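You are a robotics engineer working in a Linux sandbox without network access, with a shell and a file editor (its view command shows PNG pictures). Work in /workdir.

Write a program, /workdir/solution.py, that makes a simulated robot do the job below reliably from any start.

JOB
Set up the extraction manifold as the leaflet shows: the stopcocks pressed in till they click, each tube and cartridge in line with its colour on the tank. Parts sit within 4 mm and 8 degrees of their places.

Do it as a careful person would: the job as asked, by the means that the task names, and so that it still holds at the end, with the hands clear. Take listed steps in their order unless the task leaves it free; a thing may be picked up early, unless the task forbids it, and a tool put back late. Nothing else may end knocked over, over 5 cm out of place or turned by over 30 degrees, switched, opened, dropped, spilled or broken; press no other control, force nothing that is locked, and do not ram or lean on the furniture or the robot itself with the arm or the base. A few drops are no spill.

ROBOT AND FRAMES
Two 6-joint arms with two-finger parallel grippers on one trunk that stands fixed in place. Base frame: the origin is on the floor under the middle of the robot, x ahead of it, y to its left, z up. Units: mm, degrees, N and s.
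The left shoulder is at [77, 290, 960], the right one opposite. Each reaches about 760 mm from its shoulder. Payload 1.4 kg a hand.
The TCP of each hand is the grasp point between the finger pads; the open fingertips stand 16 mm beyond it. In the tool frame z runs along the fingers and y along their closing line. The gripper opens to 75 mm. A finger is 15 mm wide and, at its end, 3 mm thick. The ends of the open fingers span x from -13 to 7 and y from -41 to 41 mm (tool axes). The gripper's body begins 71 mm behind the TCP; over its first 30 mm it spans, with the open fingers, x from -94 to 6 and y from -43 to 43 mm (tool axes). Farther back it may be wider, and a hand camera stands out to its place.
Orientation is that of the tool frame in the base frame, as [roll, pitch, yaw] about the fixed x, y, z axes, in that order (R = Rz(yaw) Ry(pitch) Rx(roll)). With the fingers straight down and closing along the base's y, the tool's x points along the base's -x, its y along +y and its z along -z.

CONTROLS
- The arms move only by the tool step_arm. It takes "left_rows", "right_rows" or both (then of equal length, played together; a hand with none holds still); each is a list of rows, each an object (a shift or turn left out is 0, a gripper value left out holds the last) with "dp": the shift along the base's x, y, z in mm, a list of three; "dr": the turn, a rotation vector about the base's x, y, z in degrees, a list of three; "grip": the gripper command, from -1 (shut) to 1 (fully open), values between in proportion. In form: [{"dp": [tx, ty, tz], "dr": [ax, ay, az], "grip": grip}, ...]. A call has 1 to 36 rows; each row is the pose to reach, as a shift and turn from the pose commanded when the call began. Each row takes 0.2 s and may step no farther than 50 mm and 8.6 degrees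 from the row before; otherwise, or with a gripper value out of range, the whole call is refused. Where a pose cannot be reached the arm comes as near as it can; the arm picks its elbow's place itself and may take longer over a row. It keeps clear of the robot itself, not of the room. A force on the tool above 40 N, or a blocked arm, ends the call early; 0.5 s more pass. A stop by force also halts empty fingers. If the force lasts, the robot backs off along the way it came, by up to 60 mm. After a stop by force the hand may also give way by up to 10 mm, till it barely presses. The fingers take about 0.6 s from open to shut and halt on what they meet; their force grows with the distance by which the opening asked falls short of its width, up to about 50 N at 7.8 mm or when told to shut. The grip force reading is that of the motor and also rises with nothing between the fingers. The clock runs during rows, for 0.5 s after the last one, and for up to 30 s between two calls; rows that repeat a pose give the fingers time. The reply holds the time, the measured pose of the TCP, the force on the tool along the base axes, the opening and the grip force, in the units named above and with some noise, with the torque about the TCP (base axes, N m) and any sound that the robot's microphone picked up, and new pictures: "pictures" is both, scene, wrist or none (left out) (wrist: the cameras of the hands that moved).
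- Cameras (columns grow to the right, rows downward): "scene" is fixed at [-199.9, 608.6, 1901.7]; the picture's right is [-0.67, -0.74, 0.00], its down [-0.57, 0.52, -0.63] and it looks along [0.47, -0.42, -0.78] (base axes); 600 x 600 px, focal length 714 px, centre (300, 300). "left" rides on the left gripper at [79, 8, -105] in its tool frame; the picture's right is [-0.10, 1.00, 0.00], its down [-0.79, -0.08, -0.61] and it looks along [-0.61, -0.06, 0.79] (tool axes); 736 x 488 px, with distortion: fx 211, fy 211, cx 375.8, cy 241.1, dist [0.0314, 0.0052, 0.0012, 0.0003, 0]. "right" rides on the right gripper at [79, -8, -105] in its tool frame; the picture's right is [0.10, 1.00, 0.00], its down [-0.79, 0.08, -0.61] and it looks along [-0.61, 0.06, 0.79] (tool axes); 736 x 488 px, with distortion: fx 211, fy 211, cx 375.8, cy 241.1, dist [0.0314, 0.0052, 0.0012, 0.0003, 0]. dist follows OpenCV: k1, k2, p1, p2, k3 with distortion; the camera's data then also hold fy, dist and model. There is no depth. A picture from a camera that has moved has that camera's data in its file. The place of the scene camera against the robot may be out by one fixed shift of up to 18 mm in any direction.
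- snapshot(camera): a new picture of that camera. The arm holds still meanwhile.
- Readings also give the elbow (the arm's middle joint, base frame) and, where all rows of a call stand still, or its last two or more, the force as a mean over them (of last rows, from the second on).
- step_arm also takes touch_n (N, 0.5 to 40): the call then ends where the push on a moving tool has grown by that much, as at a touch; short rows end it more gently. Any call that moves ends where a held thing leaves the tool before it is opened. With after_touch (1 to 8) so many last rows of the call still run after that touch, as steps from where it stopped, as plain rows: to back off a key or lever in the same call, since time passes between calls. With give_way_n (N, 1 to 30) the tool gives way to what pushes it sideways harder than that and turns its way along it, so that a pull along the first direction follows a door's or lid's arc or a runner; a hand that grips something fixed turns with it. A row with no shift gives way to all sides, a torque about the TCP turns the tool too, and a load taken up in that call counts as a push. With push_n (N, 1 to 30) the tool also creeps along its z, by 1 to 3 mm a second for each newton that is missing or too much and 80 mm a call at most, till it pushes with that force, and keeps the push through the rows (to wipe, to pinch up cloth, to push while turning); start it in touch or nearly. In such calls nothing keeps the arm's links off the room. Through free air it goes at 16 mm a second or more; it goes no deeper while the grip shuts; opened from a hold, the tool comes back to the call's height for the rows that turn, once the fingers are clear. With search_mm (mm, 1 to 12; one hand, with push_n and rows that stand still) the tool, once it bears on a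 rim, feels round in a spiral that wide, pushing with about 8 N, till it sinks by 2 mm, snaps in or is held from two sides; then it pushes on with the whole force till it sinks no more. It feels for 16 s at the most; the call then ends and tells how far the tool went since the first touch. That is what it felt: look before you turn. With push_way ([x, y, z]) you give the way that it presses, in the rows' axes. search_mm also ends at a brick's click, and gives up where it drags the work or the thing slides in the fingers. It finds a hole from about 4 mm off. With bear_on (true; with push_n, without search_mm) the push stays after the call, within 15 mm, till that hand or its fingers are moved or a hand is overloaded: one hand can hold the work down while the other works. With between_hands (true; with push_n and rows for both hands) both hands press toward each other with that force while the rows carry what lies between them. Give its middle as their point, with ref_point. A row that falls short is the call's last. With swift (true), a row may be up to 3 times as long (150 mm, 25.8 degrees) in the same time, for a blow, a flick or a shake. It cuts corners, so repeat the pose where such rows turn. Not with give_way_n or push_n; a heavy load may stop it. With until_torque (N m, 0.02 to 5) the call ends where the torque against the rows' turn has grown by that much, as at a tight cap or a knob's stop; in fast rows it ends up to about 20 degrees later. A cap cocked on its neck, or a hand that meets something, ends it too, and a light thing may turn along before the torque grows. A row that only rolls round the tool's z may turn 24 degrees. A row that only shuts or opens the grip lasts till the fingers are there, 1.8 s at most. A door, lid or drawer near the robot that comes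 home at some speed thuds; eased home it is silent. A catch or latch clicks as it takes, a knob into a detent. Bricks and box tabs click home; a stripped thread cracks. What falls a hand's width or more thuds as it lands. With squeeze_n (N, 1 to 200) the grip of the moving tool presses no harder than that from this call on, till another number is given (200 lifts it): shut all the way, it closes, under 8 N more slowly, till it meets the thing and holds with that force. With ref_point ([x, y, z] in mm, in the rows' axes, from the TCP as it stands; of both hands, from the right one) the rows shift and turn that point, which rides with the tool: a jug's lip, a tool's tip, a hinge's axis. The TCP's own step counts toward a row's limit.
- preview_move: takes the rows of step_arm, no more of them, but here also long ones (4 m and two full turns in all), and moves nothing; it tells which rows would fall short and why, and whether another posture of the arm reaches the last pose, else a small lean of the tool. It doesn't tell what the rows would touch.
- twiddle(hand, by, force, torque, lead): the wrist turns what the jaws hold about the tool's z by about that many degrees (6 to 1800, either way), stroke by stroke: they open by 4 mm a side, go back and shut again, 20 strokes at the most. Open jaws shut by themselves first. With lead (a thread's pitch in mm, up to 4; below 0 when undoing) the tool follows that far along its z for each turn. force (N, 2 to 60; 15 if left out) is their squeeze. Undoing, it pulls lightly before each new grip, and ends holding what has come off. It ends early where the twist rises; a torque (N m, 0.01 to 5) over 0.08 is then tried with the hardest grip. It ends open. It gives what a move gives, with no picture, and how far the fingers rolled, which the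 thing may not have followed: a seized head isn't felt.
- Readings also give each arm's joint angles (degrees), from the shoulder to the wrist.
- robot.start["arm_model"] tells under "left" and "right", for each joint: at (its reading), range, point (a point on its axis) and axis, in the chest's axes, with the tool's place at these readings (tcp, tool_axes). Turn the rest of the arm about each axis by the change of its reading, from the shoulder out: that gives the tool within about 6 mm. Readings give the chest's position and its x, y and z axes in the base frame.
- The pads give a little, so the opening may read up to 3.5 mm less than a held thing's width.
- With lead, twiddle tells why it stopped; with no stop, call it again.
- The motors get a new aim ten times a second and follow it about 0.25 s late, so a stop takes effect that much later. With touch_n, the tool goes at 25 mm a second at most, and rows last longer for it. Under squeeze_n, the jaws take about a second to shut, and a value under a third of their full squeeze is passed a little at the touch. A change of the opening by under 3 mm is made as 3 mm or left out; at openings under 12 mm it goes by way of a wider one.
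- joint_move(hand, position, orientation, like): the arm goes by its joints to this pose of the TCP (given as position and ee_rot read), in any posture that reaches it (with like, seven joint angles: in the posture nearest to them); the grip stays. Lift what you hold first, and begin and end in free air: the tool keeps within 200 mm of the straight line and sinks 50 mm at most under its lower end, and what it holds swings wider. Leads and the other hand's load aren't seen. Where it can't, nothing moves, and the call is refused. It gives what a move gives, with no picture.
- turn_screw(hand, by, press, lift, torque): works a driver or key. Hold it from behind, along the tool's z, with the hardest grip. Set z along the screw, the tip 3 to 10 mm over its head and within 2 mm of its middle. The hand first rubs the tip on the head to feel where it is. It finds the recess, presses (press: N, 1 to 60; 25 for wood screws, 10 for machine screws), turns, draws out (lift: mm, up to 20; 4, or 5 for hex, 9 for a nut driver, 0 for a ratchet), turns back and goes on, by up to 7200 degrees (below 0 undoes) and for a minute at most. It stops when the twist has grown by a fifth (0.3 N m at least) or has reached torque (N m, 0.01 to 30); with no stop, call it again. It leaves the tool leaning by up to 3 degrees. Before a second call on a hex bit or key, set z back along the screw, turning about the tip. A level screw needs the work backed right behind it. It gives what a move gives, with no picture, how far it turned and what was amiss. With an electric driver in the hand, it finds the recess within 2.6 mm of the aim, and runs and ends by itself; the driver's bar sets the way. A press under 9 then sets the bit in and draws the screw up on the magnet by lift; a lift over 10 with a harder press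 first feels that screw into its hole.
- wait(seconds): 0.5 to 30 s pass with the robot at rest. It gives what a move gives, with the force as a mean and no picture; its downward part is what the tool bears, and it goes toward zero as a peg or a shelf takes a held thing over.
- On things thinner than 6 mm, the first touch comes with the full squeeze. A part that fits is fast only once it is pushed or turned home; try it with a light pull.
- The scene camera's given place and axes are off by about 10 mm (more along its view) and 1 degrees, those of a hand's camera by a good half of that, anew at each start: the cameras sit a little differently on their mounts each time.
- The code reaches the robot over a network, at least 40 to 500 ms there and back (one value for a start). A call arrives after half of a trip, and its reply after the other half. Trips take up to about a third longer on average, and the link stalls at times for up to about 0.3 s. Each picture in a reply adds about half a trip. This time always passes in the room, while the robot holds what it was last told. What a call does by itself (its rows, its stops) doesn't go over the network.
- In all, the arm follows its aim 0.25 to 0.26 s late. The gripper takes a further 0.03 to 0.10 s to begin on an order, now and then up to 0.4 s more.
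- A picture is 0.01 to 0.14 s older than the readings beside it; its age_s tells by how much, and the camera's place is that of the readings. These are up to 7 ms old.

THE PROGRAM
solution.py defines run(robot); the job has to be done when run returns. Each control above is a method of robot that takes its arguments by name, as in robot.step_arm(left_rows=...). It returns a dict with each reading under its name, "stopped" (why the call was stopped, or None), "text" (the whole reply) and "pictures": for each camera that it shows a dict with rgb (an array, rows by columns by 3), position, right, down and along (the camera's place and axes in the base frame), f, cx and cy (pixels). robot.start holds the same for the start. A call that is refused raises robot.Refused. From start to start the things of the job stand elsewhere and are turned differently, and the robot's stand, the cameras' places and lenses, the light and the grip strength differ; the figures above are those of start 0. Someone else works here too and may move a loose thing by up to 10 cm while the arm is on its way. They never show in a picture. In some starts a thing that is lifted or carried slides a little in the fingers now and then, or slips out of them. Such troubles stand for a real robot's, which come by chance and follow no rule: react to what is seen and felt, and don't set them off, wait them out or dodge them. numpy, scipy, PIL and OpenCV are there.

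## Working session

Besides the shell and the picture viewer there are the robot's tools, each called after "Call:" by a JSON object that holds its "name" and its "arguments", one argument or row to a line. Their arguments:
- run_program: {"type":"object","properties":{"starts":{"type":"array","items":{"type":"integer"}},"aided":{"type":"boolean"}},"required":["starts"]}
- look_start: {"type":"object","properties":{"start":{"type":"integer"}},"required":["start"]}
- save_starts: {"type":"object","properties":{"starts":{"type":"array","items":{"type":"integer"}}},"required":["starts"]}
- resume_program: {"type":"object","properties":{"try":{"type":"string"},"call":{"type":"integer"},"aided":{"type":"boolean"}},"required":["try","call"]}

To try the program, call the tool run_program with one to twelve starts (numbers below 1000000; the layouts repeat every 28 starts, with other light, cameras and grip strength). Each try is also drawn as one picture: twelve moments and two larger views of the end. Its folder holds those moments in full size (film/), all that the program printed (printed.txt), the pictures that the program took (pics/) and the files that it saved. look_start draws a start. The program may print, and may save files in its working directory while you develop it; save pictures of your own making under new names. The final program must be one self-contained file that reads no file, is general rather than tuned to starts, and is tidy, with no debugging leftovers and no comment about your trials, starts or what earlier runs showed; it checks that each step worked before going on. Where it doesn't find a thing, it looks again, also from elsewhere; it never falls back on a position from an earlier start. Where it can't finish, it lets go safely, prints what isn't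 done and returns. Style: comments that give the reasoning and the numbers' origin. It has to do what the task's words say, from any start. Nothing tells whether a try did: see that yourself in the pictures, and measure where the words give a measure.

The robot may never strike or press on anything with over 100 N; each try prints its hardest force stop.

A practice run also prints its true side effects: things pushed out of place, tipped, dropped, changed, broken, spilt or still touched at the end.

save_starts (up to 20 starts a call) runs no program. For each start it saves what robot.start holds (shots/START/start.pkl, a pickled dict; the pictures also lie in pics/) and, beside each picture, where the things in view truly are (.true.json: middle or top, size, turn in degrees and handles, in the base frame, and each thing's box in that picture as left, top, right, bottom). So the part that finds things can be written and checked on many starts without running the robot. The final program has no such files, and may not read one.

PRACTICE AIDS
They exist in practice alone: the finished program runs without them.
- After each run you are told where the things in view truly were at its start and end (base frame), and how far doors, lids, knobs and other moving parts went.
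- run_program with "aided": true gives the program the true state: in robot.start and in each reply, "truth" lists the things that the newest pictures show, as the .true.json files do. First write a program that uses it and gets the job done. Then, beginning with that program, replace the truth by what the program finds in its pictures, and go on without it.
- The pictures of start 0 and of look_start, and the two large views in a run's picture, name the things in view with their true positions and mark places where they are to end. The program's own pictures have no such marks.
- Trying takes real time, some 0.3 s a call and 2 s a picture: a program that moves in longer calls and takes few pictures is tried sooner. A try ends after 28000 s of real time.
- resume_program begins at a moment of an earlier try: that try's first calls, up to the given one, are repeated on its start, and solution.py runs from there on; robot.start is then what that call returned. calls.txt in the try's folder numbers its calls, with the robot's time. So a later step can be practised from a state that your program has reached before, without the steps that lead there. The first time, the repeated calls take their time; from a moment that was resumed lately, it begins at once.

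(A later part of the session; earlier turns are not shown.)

```bash
cd /workdir && cat src/c_things.py src/d_world.py
```

```text
# ---------------------------------------------------------------- the things of the job
# All sizes were measured on the parts. Each thing's origin is under its middle; as the robot sees it, its x points
# to the right and its y away. Only the make of the things is known here; where they are is found in the pictures.

TABLE = 740.0                               # the bench's nominal height; the arms' bases are measured against it
PORTS = np.array([-94, -64, -34, 34, 64, 94.0])   # labels, rack holes and lid ports, along x
SLOTS = np.arange(-100, 101, 40.0)          # the places on the two boards
MAT = 8.0                                   # a board's thickness
LABEL_Y, LABEL_Z = -42.5, 62.7
TANK_FLOOR, TANK_RIM = 8.0, 125.0
RACK_FLOOR, RACK_TOP = 6.2, 62.0
LID_SEAT, LID_UNDERSIDE, PORT_TOP = 97.0, 29.5, 46.6
COCK_ROW, COCK_FOOT, COCK_TIP, COCK_TOP = -65.0, 4.0, 8.0, 32.0
CARTRIDGE_TIP = 8.0


def tank_shape():
    """Glass gives no sure edges, so the tank is measured by its six labels and its gauge."""
    shape = Shape()
    for x in PORTS:
        corners = np.array([x, LABEL_Y, LABEL_Z]) + np.array([(-1, 0, -1), (1, 0, -1), (1, 0, 1), (-1, 0, 1)]) * (11.4, 0, 10.45)
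        for k, outward in enumerate((-Z, X, Z, -X)):
            shape.line(corners[k], corners[(k + 1) % 4], outward, -Y, Y, VIVID, 3)
        shape.box((x - 11.4, x + 11.4), (LABEL_Y, -41.5), (40, 73.1))
    shape.disc((0, -67.9, 27), 18.3, LIGHT, (X, Z))
    shape.solid([(0, y, 27) + 20 * spoke for spoke in shape.spokes(0, (X, Z)) for y in (-67.9, -42)])
    shape.box((118, 141), (-6, 6), (46, 58))
    for side in (-1, 1):
        shape.box((-118, 118), sorted((36 * side, 42 * side)), (0, TANK_RIM), opaque=False)
        shape.box(sorted((112 * side, 118 * side)), (-42, 42), (0, TANK_RIM), opaque=False)
    shape.mark(PORTS, [LABEL_Y], LABEL_Z, COLOURED)
    shape.mark([-124, 0, 124], [LABEL_Y], LABEL_Z, COLOURED, -1)
    shape.mark([-64, 64], [LABEL_Y], LABEL_Z + 24, COLOURED, -1)
    shape.mark([0], [-55], 47, BLACK)
    return shape


def rack_shape():
    shape = Shape()
    shape.box((-107.9, 107.9), (-21, 21), (RACK_TOP - 3, RACK_TOP), LIGHT, 7)
    shape.box((-107.9, 107.9), (-21, 21), (22, 26))
    shape.box((-108.1, 108.1), (-30.1, 30.1), (1.4, 6.4), LIGHT, 7)
    shape.cylinder((RACK_TOP, 108.5), 6.9, ANY, "tb")
    for x in PORTS:
        shape.disc((x, 0, RACK_TOP), 8.65, DARK)
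    shape.mark([-100, -79, -49, -20, 20, 49, 79, 100], [-15, 15], RACK_TOP, WHITE)
    shape.mark([-100, -60, -20, 20, 60, 100], [31], RACK_TOP, WHITE, -1)
    shape.mark([-122, 122], [0, 15], RACK_TOP, WHITE, -1)
    shape.mark([0], [0], 85, WHITE, -1)
    return shape


def lid_shape():
    shape = Shape()
    shape.box((-133.3, 133.3), (-45.4, 45.4), (LID_UNDERSIDE, 38), LIGHT, 4)
    shape.cylinder((38, 63.5), 11.9, DARK, "tb")
    for x in PORTS:
        shape.cylinder((38, PORT_TOP), 6, DARK, "tb", x)
        shape.disc((x, 0, PORT_TOP), 2.6, DARK)
    for x, y in grid((-126, 126), (-30, 30)):
        shape.cylinder((0, LID_UNDERSIDE), 3, x=x, y=y)
    shape.mark([-124, -62, 0, 62, 124], [-37, 37], 38, WHITE)
    shape.mark([-124, -62, 0, 62, 124], [-60, 54], 38, WHITE, -1)
    shape.mark([-146, 146], [-30, 30], 38, WHITE, -1)
    shape.mark([-6, 0, 6], [0], 55, WHITE, -1)
    return shape


def tube_board_shape():
    shape = Shape(6.1)
    shape.box((-138.9, 138.9), (-179.3, 28.8), (0, MAT), VIVID, foot=False)
    shape.box((-120.3, 120.3), (-17.3, 17.3), (MAT, MAT + 39.9), LIGHT, foot=False)
    shape.mark([-114, -40, 40, 114], [-11], MAT + 40, WHITE)
    shape.mark([-120, -80, -40, 0, 40, 80, 120], [0], MAT + 80, COLOURED, -1)
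    return shape


def cartridge_board_shape():
    shape = Shape(6.1)
    shape.box((-123.9, 123.9), (-84.7, 153.3), (0, MAT), VIVID, foot=False)
    shape.box((-118.2, 118.2), (-16, 16), (MAT, MAT + 36.1), LIGHT, foot=False)
    shape.box((-116, 116), (COCK_ROW - 11, COCK_ROW + 11), (MAT, MAT + 12.6), LIGHT, foot=False)
    shape.mark([-112, -40, 40, 112], [-10], MAT + 36, WHITE)
    shape.mark([-112, -40, 40, 112], [COCK_ROW], MAT + 12.6, WHITE)
    shape.mark([-120, -80, -40, 0, 40, 80, 120], [0], MAT + 55, COLOURED, -1)
    return shape


def tube_shape():
    shape = Shape()
    shape.cylinder((64.3, 96.5), 8.1, VIVID, "nb")
    shape.cylinder((0, 100), 8)
    shape.mark([0], [0], 76, COLOURED)
    return shape


def stopcock_shape():
    shape = Shape(3.1)
    shape.cylinder((COCK_TIP, COCK_TOP), 6.2, LIGHT, "t")
    shape.cylinder((0, COCK_TIP), 2.1, ANY)
    shape.disc((0, 0, COCK_TOP), 2.45, DARK)
    shape.box((-1.4, 1.4), (-13.8, -8.1), (9.9, 22.9), VIVID, 1)
    shape.mark([0], [-11], 17, RED)
    return shape


def cartridge_shape():
    shape = Shape()
    shape.cylinder((39.2, 69.5), 7.9, VIVID, "nb")
    shape.cylinder((73, 75), 9.8)
    shape.disc((0, 0, 75), 9.8, LIGHT)
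    shape.cylinder((CARTRIDGE_TIP, 24), 7.7, ANY)
    shape.cylinder((24, 39.2), 7.7)
    shape.cylinder((0, CARTRIDGE_TIP), 2.1, ANY)
    shape.mark([0], [0], 49, COLOURED)
    return shape


# The outline of a finger as its own camera sees it, from the outer side round the tip to the pad's far edge,
# in tool axes with y counted outward from the pad.
FINGER_OUTLINE = np.array([(7, 19.6, -45.1), (6.9, 13.4, -30.1), (6.3, 6.75, -12.5), (6.45, 3.5, 5.1), (5.85, 2.05, 15.4),
                           (4.6, -0.1, 15.5), (-5.3, -0.75, 13.4), (-27.1, 0, -11.4), (-49.15, 1.5, -36.8)])
OPEN = 75.0


def finger_shape(width):
    shape = Shape()
    sections = [[(x, y, z) for x in (6.5, far) for y in (0, thickness)]
                for z, far, thickness in ((16, -8, 3), (5, -14, 3.6), (-12, -28, 6.8), (-62, -75, 26))]
    for side in (1, -1):
        for upper, lower in zip(sections, sections[1:]):
            shape.solid((np.array(upper + lower) + width / 2 * Y) * (1, side, 1))
        outline = (FINGER_OUTLINE + width / 2 * Y) * (1, side, 1)
        # The outline was measured on the open hand and holds for that alone.
        for a, b, outward in zip(outline, outline[1:], [Y] * 4 + [Z, Z - 2 * Y, -Y, -Y] if width > OPEN - 1 else []):
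            shape.line(a, b, outward * (1, side, 1), X, -X, DARK, 1)
    return shape


def gripper_shape():
    """The gripper behind its fingers: the body, the wrist, and the camera on its stick."""
    shape = Shape()
    shape.box((-94, 10), (-50, 50), (-90, -60))
    shape.cylinder((-210, -90), 32, x=-44)
    shape.box((66, 102), (-24, 24), (-140, -103), opaque=False)
    shape.box((-15, 66), (-12, 12), (-160, -122), opaque=False)
    return shape


# ---------------------------------------------------------------- what is known, and how well

class Belief:
    """All that is not known exactly, as the mean and covariance of one Kalman filter."""

    def __init__(self):
        self.mean, self.cov = np.zeros(0), np.zeros((0, 0))

    def add(self, sigmas):
        self.cov = block_diag(self.cov, np.diag(np.square(sigmas)))
        self.mean = np.r_[self.mean, np.zeros(len(sigmas))]
        return slice(len(self.mean) - len(sigmas), len(self.mean))

    def loosen(self, slot, sigmas):
        self.cov[slot, slot] += np.diag(np.square(sigmas))

    def fade(self, slot, keep, sigmas):
        """Keeps that share of what is known of a slot and fills up with fresh doubt."""
        self.mean[slot] *= keep
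        self.cov[slot] *= keep
        self.cov[:, slot] *= keep
        self.loosen(slot, np.sqrt(1 - keep ** 2) * np.array(sigmas))


class Arm:
    """Where an arm's tool and camera truly are, given its readings.

    The readings are off by a shifted base, an offset in each joint, a sag that grows with each joint's load, and a
    small rest that changes as the arm moves. The filter learns all of these from the pictures."""

    REST = [0.6] * 3 + [0.1] * 3
    SOFTNESS = np.array([0, 0.03, 0.03, 0.35, 0.9, 0])     # degrees per N m
    STIFFNESS = np.array([200, 350, 200, 10, 10, 10])      # N m per radian by which a motor is kept from its aim
    MASSES = np.array([1.2, 0.85, 0.46, 0.35, 0.75])       # kg: upper arm, forearm, two wrist links, hand

    def __init__(self, belief, name, start):
        self.belief, self.name = belief, name
        model = start["arm_model"][name]
        self.joints = [k for k, (low, high) in enumerate(model["range"]) if high > low]
        self.zero, self.limits, points, axes = (np.array(model[key], float)[self.joints]
                                                for key in ("at", "range", "point", "axis"))
        chest = frame(start["chest position"], np.transpose(start["chest axes"]))
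        self.points, self.axes = apply(chest, points), unit(axes) @ chest[:3, :3].T
        self.home = chest @ frame(model["tcp"], np.transpose(model["tool_axes"]))
        self.base = belief.add([8, 5, 8, 0.4, 1, 0.2])
        self.offsets = belief.add([1.2, 1.2, 1.2, 2.6, 1.8, 3])
        self.softness = belief.add([0.001, 0.02, 0.02, 0.1, 0.4, 0.001])
        self.mount = belief.add([4, 4, 7, 0.5, 0.5, 0.5])
        self.rest = belief.add(self.REST)
        self.bloom = belief.add([0.15])     # pixels by which light spreads over an edge
        self.held, self.load = None, 0.0
        self.greys = []                     # the table's colour in each of its pictures
        self.reading = self.placed_for = None
        self.read(start)

    def read(self, reply):
        turn = Rotation.from_euler("xyz", reply[self.name + "_ee_rot"], degrees=True).as_rotvec(degrees=True)
        reading = pose(reply[self.name + "_position"], turn)
        if self.reading is not None:
            step = difference(reading, self.reading)
            # Gear play turns over within the first millimetres of a move; the remainder changes with the posture.
            travel = norm(step[:3]) + 4 * norm(step[3:])
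            self.belief.fade(self.rest, np.exp(-0.02 - 0.2 * np.tanh(travel / 4) - travel / 150), self.REST)
        self.reading = reading
        self.angles = np.array(reply[self.name + "_joint angles"], float)[self.joints]
        self.width = reply[self.name + "_width"]
        self.force = np.array(reply.get(self.name + "_mean force", reply[self.name + "_force"]))
        data = (reply.get("pictures") or {}).get(self.name)
        if data:
            self.lens = inverse(reading) @ frame(data["position"], np.transpose([data[k] for k in ("right", "down", "along")]))

    def links(self, angles):
        """For rows of joint angles: the tool's pose, and a point and the axis of each joint."""
        turns = pose(self.points, (angles - self.zero)[..., None] * self.axes) @ pose(-self.points)
        for k in range(1, 6):
            turns[:, k] = turns[:, k - 1] @ turns[:, k]
        axes = np.einsum("nkij,kj->nki", turns[..., :3, :3], self.axes)
        return turns[:, 5] @ self.home, np.einsum("nkij,kj->nki", turns[..., :3, :3], self.points) + turns[..., :3, 3], axes

    def torques(self, angles):
        tool, points, axes = self.links(angles)
        centres = np.concatenate([(points[:, 1:4] + points[:, 2:5]) / 2, points[:, 5:],
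                                  apply(tool, [(-44, 0, -110), (0, 0, 0)])], 1)
        weights = -9.81e-3 * np.outer(np.r_[self.MASSES, self.load], Z)
        moments = np.cross(centres[:, None] - points[:, :, None], weights)
        return np.einsum("njlk,njk,jl->nj", moments, axes, np.triu(np.ones((6, 6)), -1))

    def true_angles(self, angles):
        mean = self.belief.mean
        return angles + mean[self.offsets] + (self.SOFTNESS + mean[self.softness]) * self.torques(angles)

    def stand(self):
        return moved(pose(self.points[0]), self.belief.mean[self.base]) @ pose(-self.points[0])

    def error(self, angles):
        """What turns a read pose into the true one, at rows of joint angles."""
        return self.stand() @ self.links(self.true_angles(angles))[0] @ inverse(self.links(angles)[0])

    def place(self):
        """The tool's true pose, and its twist per unit of each unknown."""
        state = np.r_[self.belief.mean, self.angles, self.reading.ravel(), self.load].tobytes()
        if state != self.placed_for:
            angles, stand = self.angles[None], self.stand()
            _, points, axes = self.links(self.true_angles(angles))
            points, spins = apply(stand, points[0]), np.radians(axes[0] @ stand[:3, :3].T)
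            T = moved(self.error(angles)[0] @ self.reading, self.belief.mean[self.rest])
            rate = np.zeros((6, len(self.belief.mean)))
            rate[:, self.base] = twists(points[0], np.eye(3))
            rate[:, self.offsets] = np.hstack([np.cross(points, spins), spins]).T
            rate[:, self.softness] = rate[:, self.offsets] * self.torques(angles)
            rate[:, self.rest] = twists(T[:3, 3], np.eye(3))
            self.placed_for, self.placed = state, (T, rate)
        return self.placed[0].copy(), self.placed[1].copy()

    def pose(self):
        return self.place()[0]

    def camera(self):
        T, rate = self.place()
        T = T @ self.lens @ pose(*self.belief.mean[self.mount].reshape(2, 3))
        rate[:, self.mount] = twists(T[:3, 3], T)
        return T, rate

    def solve(self, goals):
        """The joint angles that bring the true tool to each goal, and by how many mm each is missed."""
        angles = np.tile(self.angles, (len(goals), 1))
        scale = np.array([1, 1, 1, 3.5, 3.5, 3.5])      # a degree counts as its arc at the hand's length
        for k in range(24):
            if k in (0, 12):
                wanted = inverse(self.error(angles)) @ goals
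            tool, points, axes = self.links(angles)
            miss = difference(wanted, tool) * scale
            rate = np.concatenate([np.cross(np.radians(axes), tool[:, None, :3, 3] - points), axes], 2) * scale
            step = np.linalg.solve(rate @ rate.swapaxes(1, 2) + 0.02 * np.eye(6), rate @ miss[..., None])[..., 0]
            step *= np.minimum(1, 20 / (np.abs(step).max(1, keepdims=True) + 1e-9))
            # Ten degrees are kept spare at each joint's ends, for steering and for a part that has swung in the fingers.
            angles = np.clip(angles + step, self.limits[:, 0] + 10, self.limits[:, 1] - 10)
        return angles, norm(miss, axis=1)

    def slack(self, goals):
        """By how many mm the arm is short of full stretch at each goal. Minus infinity beyond a joint's range."""
        angles, miss = self.solve(goals)
        tool, points, _ = self.links(angles)
        wrists = (inverse(self.error(angles)) @ goals @ inverse(tool) @ pose(points[:, 3]))[:, :3, 3]
        slack = norm(np.diff(self.points[1:4], axis=0), axis=1).sum() - norm(wrists - points[:, 1], axis=1)
        return np.where((miss < 1) | (slack < 3), slack, -np.inf)


class Thing:
    """A rigid thing that rests on the table, on another thing, or in a hand."""

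    def __init__(self, world, name, shape, play=0.0):
        self.belief, self.name, self.shape = world.belief, name, shape
        self.play = play        # how many mm a touch may shift it on what it rests on
< truncated lines 304-338 >
...d it by up to 100 mm, on the table or onto a board."""
        T = self.pose()
        if not self.small:
            level = pose(np.r_[T[:2, 3], TABLE + MAT / 2], heading_of(T[:3, 0]) * Z)
            self.whereabouts.insert(0, (None, level, [55, 55, 4, 1, 1, 20]))
        self.put(None, T, [0.02] * 6)
        self.found = False

    def carrier(self):
        """The arm that it moves with, if any."""
        return self.parent.carrier() if isinstance(self.parent, Thing) else self.parent

    def colour(self, mark=0):
        return self.votes[mark].argmax()

    def known(self):
        return self.found and (not isinstance(self.parent, Thing) or self.parent.known())


class World:
    """Fits the things' outlines to the pictures, and thereby the arms' errors too."""

    def __init__(self):
        self.belief, self.things = Belief(), []
        self.random = np.random.default_rng(0)

    def obstacles(self, *but):
        """Shape and pose of all that is known, but for these things and the things of these hands."""
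        return [(thing.shape, thing.pose()) for thing in self.things
                if thing.known() and thing not in but and thing.carrier() not in but]

    def hidden(self, eye, points, owners):
        """Which points, each on the thing with that index, cannot be seen from the eye."""
        hidden = np.zeros(len(points), bool)
        for index, thing in enumerate(self.things):
            if thing.known():
                back = inverse(thing.pose())
                hidden |= thing.shape.hides(apply(back, eye), apply(back, points), np.where(owners == index, -0.3, 0.5))
        return hidden

    def outlines(self, camera, picture, things):
        """For the edge points that the camera should see: owner, place, pixel, normal, tone, and how many pixels
        each moves along its normal per mm."""
        eye, back = camera[:3, 3], inverse(camera)
        rows = [np.zeros((0, 11))]
        for thing in things:
            T = thing.pose()
            own = thing.shape.outline(apply(inverse(T), eye))
            rows.append(np.column_stack([apply(T, own[:, :3]), own[:, 3:6] @ T[:3, :3].T, own[:, 6:9] @ T[:3, :3].T,
                                         own[:, 9], np.full(len(own), self.things.index(thing))]))
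        rows = np.vstack(rows)
        seen = apply(back, rows[:, :3])
        # Beyond 480 mm the parts are too few pixels wide to tell one edge from the next.
        rows = rows[(seen[:, 2] > 30) & (norm(seen, axis=1) < 480) & picture.shows(picture.pixels(seen))]
        rows = rows[~self.hidden(eye, rows[:, :3], rows[:, 10])]
        places = rows[:, :3]
        pixels = picture.pixels(apply(back, places))
        slopes = np.stack([(picture.pixels(apply(back, places + 0.1 * axis)) - pixels) / 0.1 for axis in (X, Y, Z)], 2)
        normals = unit(np.einsum("nij,nj->ni", slopes, rows[:, 3:6]))[:, ::-1] * (1, -1)
        normals *= np.sign(np.einsum("ni,nij,nj->n", normals, slopes, rows[:, 6:9]))[:, None]
        return rows[:, 10].astype(int), places, pixels, normals, rows[:, 9].astype(int), np.einsum("ni,nij->nj", normals, slopes)

    def fit(self, arm, picture, things, prior, widest):
        """One update of the filter, iterated from the present mean with a narrowing search for each edge.

        Returns the new covariance and, for each thing, how many edge points were due and how many agree."""
        belief = self.belief
        information = inverse(belief.cov)
        for narrowing in (1, 0.8, 0.55, 0.35, 0.2, 0.1, 0.1):
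            camera, camera_rate = arm.camera()
            owners, places, pixels, normals, tones, slopes = self.outlines(camera, picture, things)
            total, pull, tally = information.copy(), information @ (prior - belief.mean), {}
            for index in np.unique(owners):
                thing, own = self.things[index], owners == index
                rate = np.vstack([thing.place()[1] - camera_rate, np.eye(len(prior))[arm.bloom]])
                rows = np.column_stack([slopes[own], np.cross(places[own], slopes[own]), np.ones(own.sum())])
                doubt = np.sqrt(((rows @ (rate @ belief.cov @ rate.T)) * rows).sum(1))
                spread = np.hypot(np.minimum(1.3 * doubt, widest) * narrowing, 0.8)
                offsets, rows[:, 6] = picture.find_edges(pixels[own], normals[own], tones[own], spread)
                misses = np.nan_to_num(offsets - rows[:, 6] * belief.mean[arm.bloom], nan=1e3)
                noise = np.hypot(0.5 * spread, 0.2 * norm(slopes[own], axis=1))
                # A thing's edge points share their errors: together they count as 30 at the most.
                weights = min(1, 30 / own.sum()) / (1 + (misses / noise) ** 2 / 2) ** 2 / noise ** 2
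                total += rate.T @ (rows.T * weights @ rows) @ rate
                pull += rate.T @ (rows.T @ (weights * misses))
                telling = (tones[own] == VIVID) | (not thing.small)
                tally[thing] = (telling.sum(), (np.abs(misses) < 2 * noise)[telling].sum())
            belief.mean = belief.mean + np.linalg.solve(total, pull)
        cov = inverse(total)
        return (cov + cov.T) / 2, tally

    def doubt(self, arm, thing):
        """The shift and turn of a thing against a camera, per unit of each unknown, and their covariance."""
        T, rate = thing.place()
        rate = np.linalg.solve(twists(T[:3, 3], np.eye(3)), rate - arm.camera()[1])
        return rate, rate @ self.belief.cov @ rate.T

    def best_step(self, arm, picture, things, slot, steps, usual=np.inf):
        """Tries out steps of a slot's unknowns that are too long for the fit, which would catch on the wrong edges.

        Returns the one that suits the picture best, the less so the more it exceeds the usual length, and whether
        it does so far better than staying."""
        camera, camera_rate = arm.camera()
        _, places, pixels, normals, tones, slopes = self.outlines(camera, picture, things)
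        if len(places) < 15:
            return np.zeros(6), False
        rows = np.column_stack([slopes, np.cross(places, slopes)]) @ (things[0].place()[1] - camera_rate)[:, slot]
        steps = np.vstack([np.zeros(6), steps])
        shifts = steps @ rows.T
        support = picture.support(pixels, normals, tones, shifts)
        lengths = norm(steps, axis=1)
        best = (support - 0.1 * lengths - (lengths / usual) ** 2).argmax()
        # What is within a pixel, the fit finds by itself.
        return steps[best], support[best] > 1.2 * support[(shifts ** 2).mean(1) < 1].max() + 4

    def jump(self, arm, picture, things, slot, steps, usual=np.inf):
        """Takes the best of these steps if it is clearly called for. Returns whether it was."""
        step, called_for = self.best_step(arm, picture, things, slot, steps, usual)
        if called_for:
            self.belief.mean[slot] += step
            self.belief.cov[slot, slot] += np.outer(step, step) / 9
            self.belief.loosen(slot, 0.6 * steps.any(0))
        return called_for

    def absorb(self, arm, picture, skip):
        """Learns from all the things whose outlines can be foreseen well. Returns the share of each that agrees."""
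        eye, shares = arm.camera()[0][:3, 3], {}
        things = [thing for thing in self.things if thing.known() and thing not in skip and
                  np.sqrt(np.trace(self.doubt(arm, thing)[1][:3, :3])) < 0.04 * norm(thing.pose()[:3, 3] - eye)]
        # After a long move the arm is some 2 mm, and up to 6 mm, from where it is thought to be.
        self.jump(arm, picture, [thing for thing in things if not thing.carrier()], arm.rest,
                  grid(*[np.arange(-6, 7.0)] * 3, [0], [0], [0]), 2)
        # A held part may have slid down in the fingers, or swung between them on touching something.
        for part in things:
            if part.carrier() and part is part.carrier().held:
                steps = grid(np.arange(-4, 25), np.arange(-4, 5), np.arange(-18, 19)) @ part.slips()
                for _ in range(3):
                    if not self.jump(arm, picture, [part], part.slot, steps):
                        break
        prior = self.belief.mean
        while True:
            self.belief.mean = prior
            cov, tally = self.fit(arm, picture, things, prior, 8)
            shares.update({thing: agree / due for thing, (due, agree) in tally.items() if due >= 10})
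            # What has been moved would only mislead: fit again without it.
            astray = [thing for thing in things if shares.get(thing, 1) < 0.35]
            if not astray:
                self.belief.cov = cov
                return shares
            things = [thing for thing in things if thing not in astray]

    def family(self, thing):
        return [thing] + [member for child in self.things if child.parent is thing and child.found
                          for member in self.family(child)]

    def guesses(self, arm, picture, thing, count):
        """The poses within its doubt at which a thing's marks suit the picture best, in the camera's frame."""
        T, back = thing.pose(), inverse(arm.camera()[0])
        marks = [(apply(inverse(T) @ member.pose(), place), look, sign)
                 for member in self.family(thing) for place, look, sign in member.shape.marks]
        kinds = [(look, sign) for _, look, sign in marks]
        maps = {look: cv2.GaussianBlur(picture.looks[look], (0, 0), 1.5) for look, _ in kinds}
        root = np.linalg.cholesky(self.doubt(arm, thing)[1])

        def score(draws):
            poses, total = (back @ moved(T, draws @ root.T))[:, :3], -0.002 * (draws ** 2).sum(1)
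            for place, look, sign in marks:
                pixels = picture.pixels(poses @ np.r_[place, 1])
                column, row = np.clip(pixels.round(), 0, picture.size - 1).astype(int).T
                total += sign * np.where(picture.shows(pixels), maps[look][row, column], 0.3) / kinds.count((look, sign)) ** 0.5
            return total

        draws = self.random.uniform(-2, 2, (count, 6))
        draws = draws[np.argsort(-score(draws))[:600]]
        # Each of the best climbs by itself, so that a row's likeness to itself one place on cannot win.
        for size in np.geomspace(8, 1, 12):
            trials = draws + self.random.normal(size=(12,) + draws.shape) * np.minimum(
                size * np.array([1, 1, 1, 0.5, 0.5, 0.5]) / np.diag(root), 0.5) * (np.arange(12) > 0)[:, None, None]
            scores = score(trials.reshape(-1, 6)).reshape(12, -1)
            draws = trials[scores.argmax(0), np.arange(len(draws))]
        steps, best = (draws @ root.T)[np.argsort(-scores.max(0))], []
        while len(steps) and len(best) < 3:
            best.append(back @ moved(T, steps[0]))
            steps = steps[norm((steps - steps[0]) * (1, 1, 0.3, 0.3, 0.3, 1), axis=1) > 10]
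        return best

    def search(self, arm, picture, thing, count=150000):
        """Looks for a thing anywhere within its doubt. Returns whether it was found."""
        belief, was_found = self.belief, thing.found
        prior, results = belief.mean, []
        thing.found = True
        for guess in self.guesses(arm, picture, thing, count):
            belief.mean = prior
            for _ in range(3):
                rate, cov = self.doubt(arm, thing)
                belief.mean = belief.mean + belief.cov @ rate.T @ np.linalg.solve(
                    cov, difference(arm.camera()[0] @ guess, thing.pose()))
            # The marks place it to within some 5 mm; its edges do the rest.
            for size in (5, 3, 2, 1):
                steps = self.random.normal(size=(3000, 6)) * size * (1, 1, 1, 0.4, 0.4, 0.4)
                belief.mean[thing.slot] += self.best_step(arm, picture, self.family(thing), thing.slot, steps)[0]
            cov, tally = self.fit(arm, picture, self.family(thing), prior, 2.5)
            due, agree = np.sum([(0, 0)] + list(tally.values()), 0)
            results.append((agree - (0.4 * due + 2 if thing.small else 0.55 * due + 8), belief.mean, cov))
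        surplus, mean, cov = max(results, key=lambda result: result[0])
        belief.mean, belief.cov, thing.found = (mean, cov, True) if surplus > 0 else (prior, belief.cov, was_found)
        return surplus > 0

    def seek(self, arm, picture, thing):
        """Searches round a thing's place or, if that is not known, at each of its whereabouts."""
        if thing.found:
            return self.search(arm, picture, thing)
        for place in thing.whereabouts:
            thing.put(*place)
            if self.search(arm, picture, thing):
                return True
        return False

    def see(self, arm, data):
        picture, back = Picture(data), inverse(arm.camera()[0])
        table = apply(back, grid(np.arange(330, 660, 15.0), np.arange(-400, 450, 15.0), [TABLE]))
        pixels = picture.pixels(table)
        pixels = pixels[picture.shows(pixels) & (table[:, 2] > 0)]
        if len(pixels) > 100 or not arm.greys:
            arm.greys.append(np.median(picture.sample(pixels[None])[0], 0))
        # The exposure changes from picture to picture, the cast does not. The boards are as red as the table.
        picture.classify(np.median([grey / grey[0] for grey in arm.greys], 0) * arm.greys[-1][0])
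        return picture

    def read_marks(self, arm, picture):
        """Notes the colours of the labels and the bands. Returns the small parts whose colour shows where it should."""
        camera, shown = arm.camera()[0], set()
        marks = [(thing, index, look, apply(thing.pose(), place)) for thing in self.things if thing.known()
                 for index, (place, look, sign) in enumerate(thing.shape.marks) if sign > 0 and look in (RED, COLOURED)]
        places = np.reshape([mark[3] for mark in marks], (-1, 3))
        pixels = picture.pixels(apply(inverse(camera), places))
        # The marks lie inside their parts, so the line of sight is tested from 10 mm beside them on.
        sights = camera[:3, 3] - places
        nearer = places + 10 * sights / norm(sights * (1, 1, 0.35), axis=1, keepdims=True)
        clear = picture.shows(pixels) & ~self.hidden(camera[:3, 3], nearer, np.full(len(places), -1))
        for k in np.flatnonzero(clear):
            (thing, index, look, place), (column, row) = marks[k], pixels[k].round().astype(int)
            red, green, blue = picture.rgb[row, column]
            # Yellow has half a lead in green and green half a lead in yellow, so the greatest lead tells all three.
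            leads = np.array([2 * blue - red - green, 2 * green - red - blue, red + green - 2 * blue])
            thing.votes[index] += leads / (red + green + blue + 40) * (150 / norm(place - camera[:3, 3])) ** 2
            if thing.small and picture.looks[look if look == RED else thing.colour(),
                                             row - 2:row + 3, column - 2:column + 3].max() > 0.7:
                shown.add(thing)
        return shown
```

```bash
cd /workdir && cat src/e_hand.py
```

```text
# ---------------------------------------------------------------- moving the hands

def hand_pose(position, heading, tilt):
    """The tool with its fingers leaning from straight down by tilt toward heading, and closing level."""
    return pose(position, np.multiply.outer(heading, Z)) @ pose(degrees=np.multiply.outer(180 - np.array(tilt), Y))


def between(start, end, spacing):
    """Poses along the straight way from start to end, at most that many mm, or a quarter as many degrees, apart."""
    step = difference(end, start)
    count = int(max(norm(step[:3]), 4 * norm(step[3:])) / spacing) + 1
    return moved(start, np.outer(np.arange(1, count + 1) / count, step))


def clearance(poses, points, obstacles, enough):
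    """For each pose of a tool, how near these points of it come to the table or an obstacle; `enough` at the most."""
    places = apply(poses, points).reshape(-1, 3)
    nearest = np.minimum(places[:, 2] - TABLE, enough)
    for shape, T in obstacles:
        corners = apply(T, np.vstack([hull.points for hull, _, _ in shape.solids]))
        near = ((places > corners.min(0) - enough) & (places < corners.max(0) + enough)).all(1)
        nearest[near] = np.minimum(nearest[near], shape.distance(apply(inverse(T), places[near]), enough))
    return nearest.reshape(len(poses), len(points)).min(1)


class Hand(Arm):
    """An arm that moves its true tool, as the filter knows it, and keeps off the things that are known."""

    # A straight elbow has to swing far for a millimetre, which jerks the hand. This much slack keeps it bent by 28 degrees.
    SLACK = 16

    def __init__(self, robot, world, name):
        super().__init__(world.belief, name, robot.start)
        self.robot, self.world = robot, world
        self.side = 1 if name == "left" else -1
        self.other, self.calibrated = None, False
        self.fingers = Thing(world, "fingers", finger_shape(self.width))
        self.gripper = Thing(world, "gripper", gripper_shape())
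        for part in (self.fingers, self.gripper):
            part.parent, part.found = self, True
        self.finger_skin, self.gripper_skin = finger_shape(0.02).skin(4), self.gripper.shape.skin(14)

    def send(self, steps, width=None, **options):
        grip = {} if width is None else {"grip": float(np.clip(2 * width / OPEN - 1, -1, 1))}
        rows = [{"dp": step[:3].tolist(), "dr": step[3:].tolist(), **grip} for step in np.array(steps, float)]
        reply = self.robot.step_arm(**{self.name + "_rows": rows}, **options)
        for hand in (self, self.other):
            hand.read(reply)
        self.fingers.shape = finger_shape(self.width)
        part = self.held
        # The pads give by up to 3.5 mm; fingers that are nearer than that hold nothing.
        if part and self.width < part.girth - 5:
            self.held, self.load = None, 0
            part.lose()
            raise Setback(f"the {part.name} has slipped out of the fingers")
        if part and any(sound in str(reply.get("heard")) for sound in ("snap", "click")):
            part.clicked = True
        return reply

    def grip(self, width):
        return self.send(np.zeros((2, 6)), width)

    def steps_to(self, goals):
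        """The rows that lead to these true poses. They count from the reading, so the arm's present sag is kept."""
        readings = inverse(self.error(self.solve(goals)[0])) @ moved(goals, -self.belief.mean[self.rest])
        return difference(readings, self.reading)

    def eased(self, goal):
        """The goal, or if that would stretch the arm too far, the goal leant back about the held part's foot."""
        foot = pose((inverse(self.pose()) @ self.held.pose())[:3, 3]) if self.held else np.eye(4)
        axis = unit(np.cross(goal[:3, 3] - self.points[0], Z))
        for _ in range(3):
            lack = self.SLACK - self.slack(goal[None])[0]
            # The wrist is some 260 mm from the foot, so a degree gains 4.5 mm.
            if 0.5 < lack < np.inf:
                goal = moved(goal @ foot, np.r_[0, 0, 0, axis * lack / 4.5]) @ inverse(foot)
        return goal

    def go(self, goal, pace=25, **options):
        """Straight to a pose, at that many mm a row."""
        goal = self.eased(goal)
        while True:
            way = between(self.pose(), goal, pace)
            if self.send(self.steps_to(way[:36]), **options)["stopped"]:
                raise Setback(f"the {self.name} hand has met something on its way")
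            if len(way) <= 36:
                return

    def nudge(self, T, step):
        """Shifts and turns the pose T, which rides with the tool. Two more rows let the joints stop creeping."""
        steps = self.steps_to(between(self.pose(), self.eased(moved(T, step) @ inverse(T) @ self.pose()), 5))
        if self.send(np.vstack([steps, steps[-1], steps[-1]]))["stopped"]:
            raise Setback(f"the {self.name} hand is blocked")

    def settle(self, goal, within):
        """The joints stick and slip by about 1 mm, so this repeats small moves till one of them ends near enough."""
        for _ in range(6):
            step = difference(self.eased(goal), self.pose())
            if norm(step[:2]) < within and abs(step[2]) < 1 + within and norm(step[3:]) < 0.5 + within / 2:
                return
            self.nudge(self.pose(), 0.7 * step)

    def press(self, most):
        """Pushes straight down, harder and harder till the held part clicks in or that force is reached, and eases off.

        The wrist is twenty times as soft as the elbow, so a hand that is just sent lower pushes along its slant and
        tips the tank. Instead each joint is aimed off by what its share of an upright force takes."""
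        angles, (tool, points, axes) = self.angles, self.links(self.angles[None])
        give = np.degrees(np.cross(axes[0], tool[0, :3, 3] - points[0]) / 1000 / self.STIFFNESS[:, None])
        offsets, demand = [np.zeros(6)], np.zeros(3)
        for force in np.arange(0, most, 2.0):
            demand += 2 * Z + (0.2, 0.2, 0.4) * (force * Z - self.force)
            offset = difference(self.links((angles - give @ demand)[None])[0][0], tool[0])
            # With its aim 140 mm or 30 degrees away the arm counts as blocked, and at 40 N it stops.
            share = max(norm(offset[:3]) / 130, norm(offset[3:]) / 28, 1)
            step = difference(moved(tool[0], offset / share), moved(tool[0], offsets[-1]))
            if self.send(np.outer([1 / 3, 2 / 3, 1, 1, 1], step))["stopped"]:
                return
            offsets.append(offset / share)
            if self.held.clicked or share > 1 or norm(self.force) > 34:
                break
        self.send(difference(moved(tool[0], offsets[::-1] + offsets[:1]), moved(tool[0], offsets[-1])))

    def skin(self, width):
        apart = np.sign(self.finger_skin[:, 1:2]) * width / 2 * Y
        return np.vstack([self.finger_skin + apart, self.gripper_skin])

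    def travel(self, goal, width=None):
        """Straight, or else up, across and down: the lowest way on which hand and load pass everything by 15 mm."""
        here, obstacles = self.pose(), self.world.obstacles(self)
        points = self.skin(max(self.width, width or 0))
        if self.held:
            points = np.vstack([points, apply(inverse(here) @ self.held.pose(), self.held.shape.skin(12))])
        for level in min(here[2, 3], goal[2, 3]) + np.arange(0, 400, 12):
            up, over = (self.eased(raised(T, max(level - T[2, 3], 0))) for T in (here, goal))
            way = np.concatenate([up[None], between(up, over, 15)])
            room = clearance(way, points, obstacles, 15)
            # Where an end of it lies between things, the way may narrow toward that end, down to 6 mm.
            needs = [max(room[end] - 1, 6) + 0.25 * norm(way[:, :3, 3] - way[end, :3, 3], axis=1) for end in (0, -1)]
            if (room >= np.minimum(np.minimum(*needs), 15)).all():
                break
        else:
            raise Setback(f"the {self.name} hand finds no free way")
        for leg, grip in ((up, None), (over, width), (goal, None)):
            if norm(difference(leg, self.pose())) > 5 or grip:
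                self.go(leg, width=grip)

    def let_go(self, part):
        """Opens the fingers as far as gives them most room inside and out, and draws them 40 mm back along themselves.

        That way is as free as the grasp was. Going up, they might catch under a cartridge's rim."""
        here, obstacles = self.pose()[None], self.world.obstacles(self, part)
        gap = max((3.5, 5, 6.5, 8), key=lambda gap: clearance(here, self.skin(part.girth + 2 * gap), obstacles, gap)[0])
        self.grip(part.girth + 2 * gap)
        self.go(self.pose() @ pose(-40 * Z), 6)

    def picture(self):
        return self.world.see(self, self.send(np.zeros((1, 6)), pictures="wrist")["pictures"][self.name])

    def look(self, *sought):
        """Takes a picture, searches it for the sought things, and learns from all that it shows.

        Returns for each thing in view the share of its outline that is borne out."""
        picture, world = self.picture(), self.world
        if self.held:
            self.held.slacken(0.3)
        found = [member for thing in sought if world.seek(self, picture, thing) for member in world.family(thing)]
        shares = world.absorb(self, picture, skip=found + [self.other.fingers])
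        # The small parts show few edges; their colour in its place proves as much.
        shares.update(dict.fromkeys(world.read_marks(self, picture) | set(found), 1))
        return shares

    def calibrate(self):
        """Finds the camera's true mount from the outline of the open fingers."""
        picture, prior = self.picture(), self.belief.mean
        for shift in grid((0, -6, 6), (0, -6, 6)):
            self.belief.mean = prior.copy()
            self.belief.mean[self.mount][:2] += shift
            cov, tally = self.world.fit(self, picture, [self.fingers], prior, 10)
            due, agree = tally[self.fingers]
            if agree > 0.85 * due:
                self.belief.cov, self.calibrated = cov, True
                return
        self.belief.mean = prior
```

```bash
cd /workdir && sed -n 150,192p src/d_world.py
```

```text
    """A rigid thing that rests on the table, on another thing, or in a hand."""

    def __init__(self, world, name, shape, play=0.0):
        self.belief, self.name, self.shape = world.belief, name, shape
        self.play = play        # how many mm a touch may shift it on what it rests on
        self.slot = self.belief.add([0.02] * 6)
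        self.parent, self.local = None, np.eye(4)
        self.found = False
        self.whereabouts = []   # while it is not found: where it may be, as arguments of put
        self.small = len(shape.marks) == 1              # mostly white or clear, and told by its one coloured piece
        self.votes = np.zeros((len(shape.marks), 3))    # how blue, green and yellow its marks have looked
        world.things.append(self)

    def put(self, parent, local, sigmas):
        """Expects it at that pose on the parent, give or take that many mm and degrees along its own axes."""
        self.parent, self.local = parent, local
        self.belief.fade(self.slot, 0, sigmas)

    def loosen(self, sigmas):
        self.belief.loosen(self.slot, sigmas)

    def jolt(self):
        """Allows for a touch, which may have shifted it and all that it rests on."""
        self.loosen(self.play * np.array([1, 1, 0.1, 0.05, 0.05, 0.5]))
        if isinstance(self.parent, Thing):
            self.parent.jolt()

    def place(self):
        T, rate = self.parent.place() if self.parent else (np.eye(4), np.zeros((6, len(self.belief.mean))))
        expected = T @ self.local
        T = expected @ pose(*self.belief.mean[self.slot].reshape(2, 3))
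        rate[:, self.slot] = twists(T[:3, 3], expected)
        return T, rate

    def pose(self):
        T = self.local @ pose(*self.belief.mean[self.slot].reshape(2, 3))
        return self.parent.pose() @ T if self.parent else T

    def lose(self):
        """Gives up its place. Someone may have moved it by up to 100 mm, on the table or onto a board."""
        T = self.pose()
        if not self.small:
            level = pose(np.r_[T[:2, 3], TABLE + MAT / 2], heading_of(T[:3, 0]) * Z)
```

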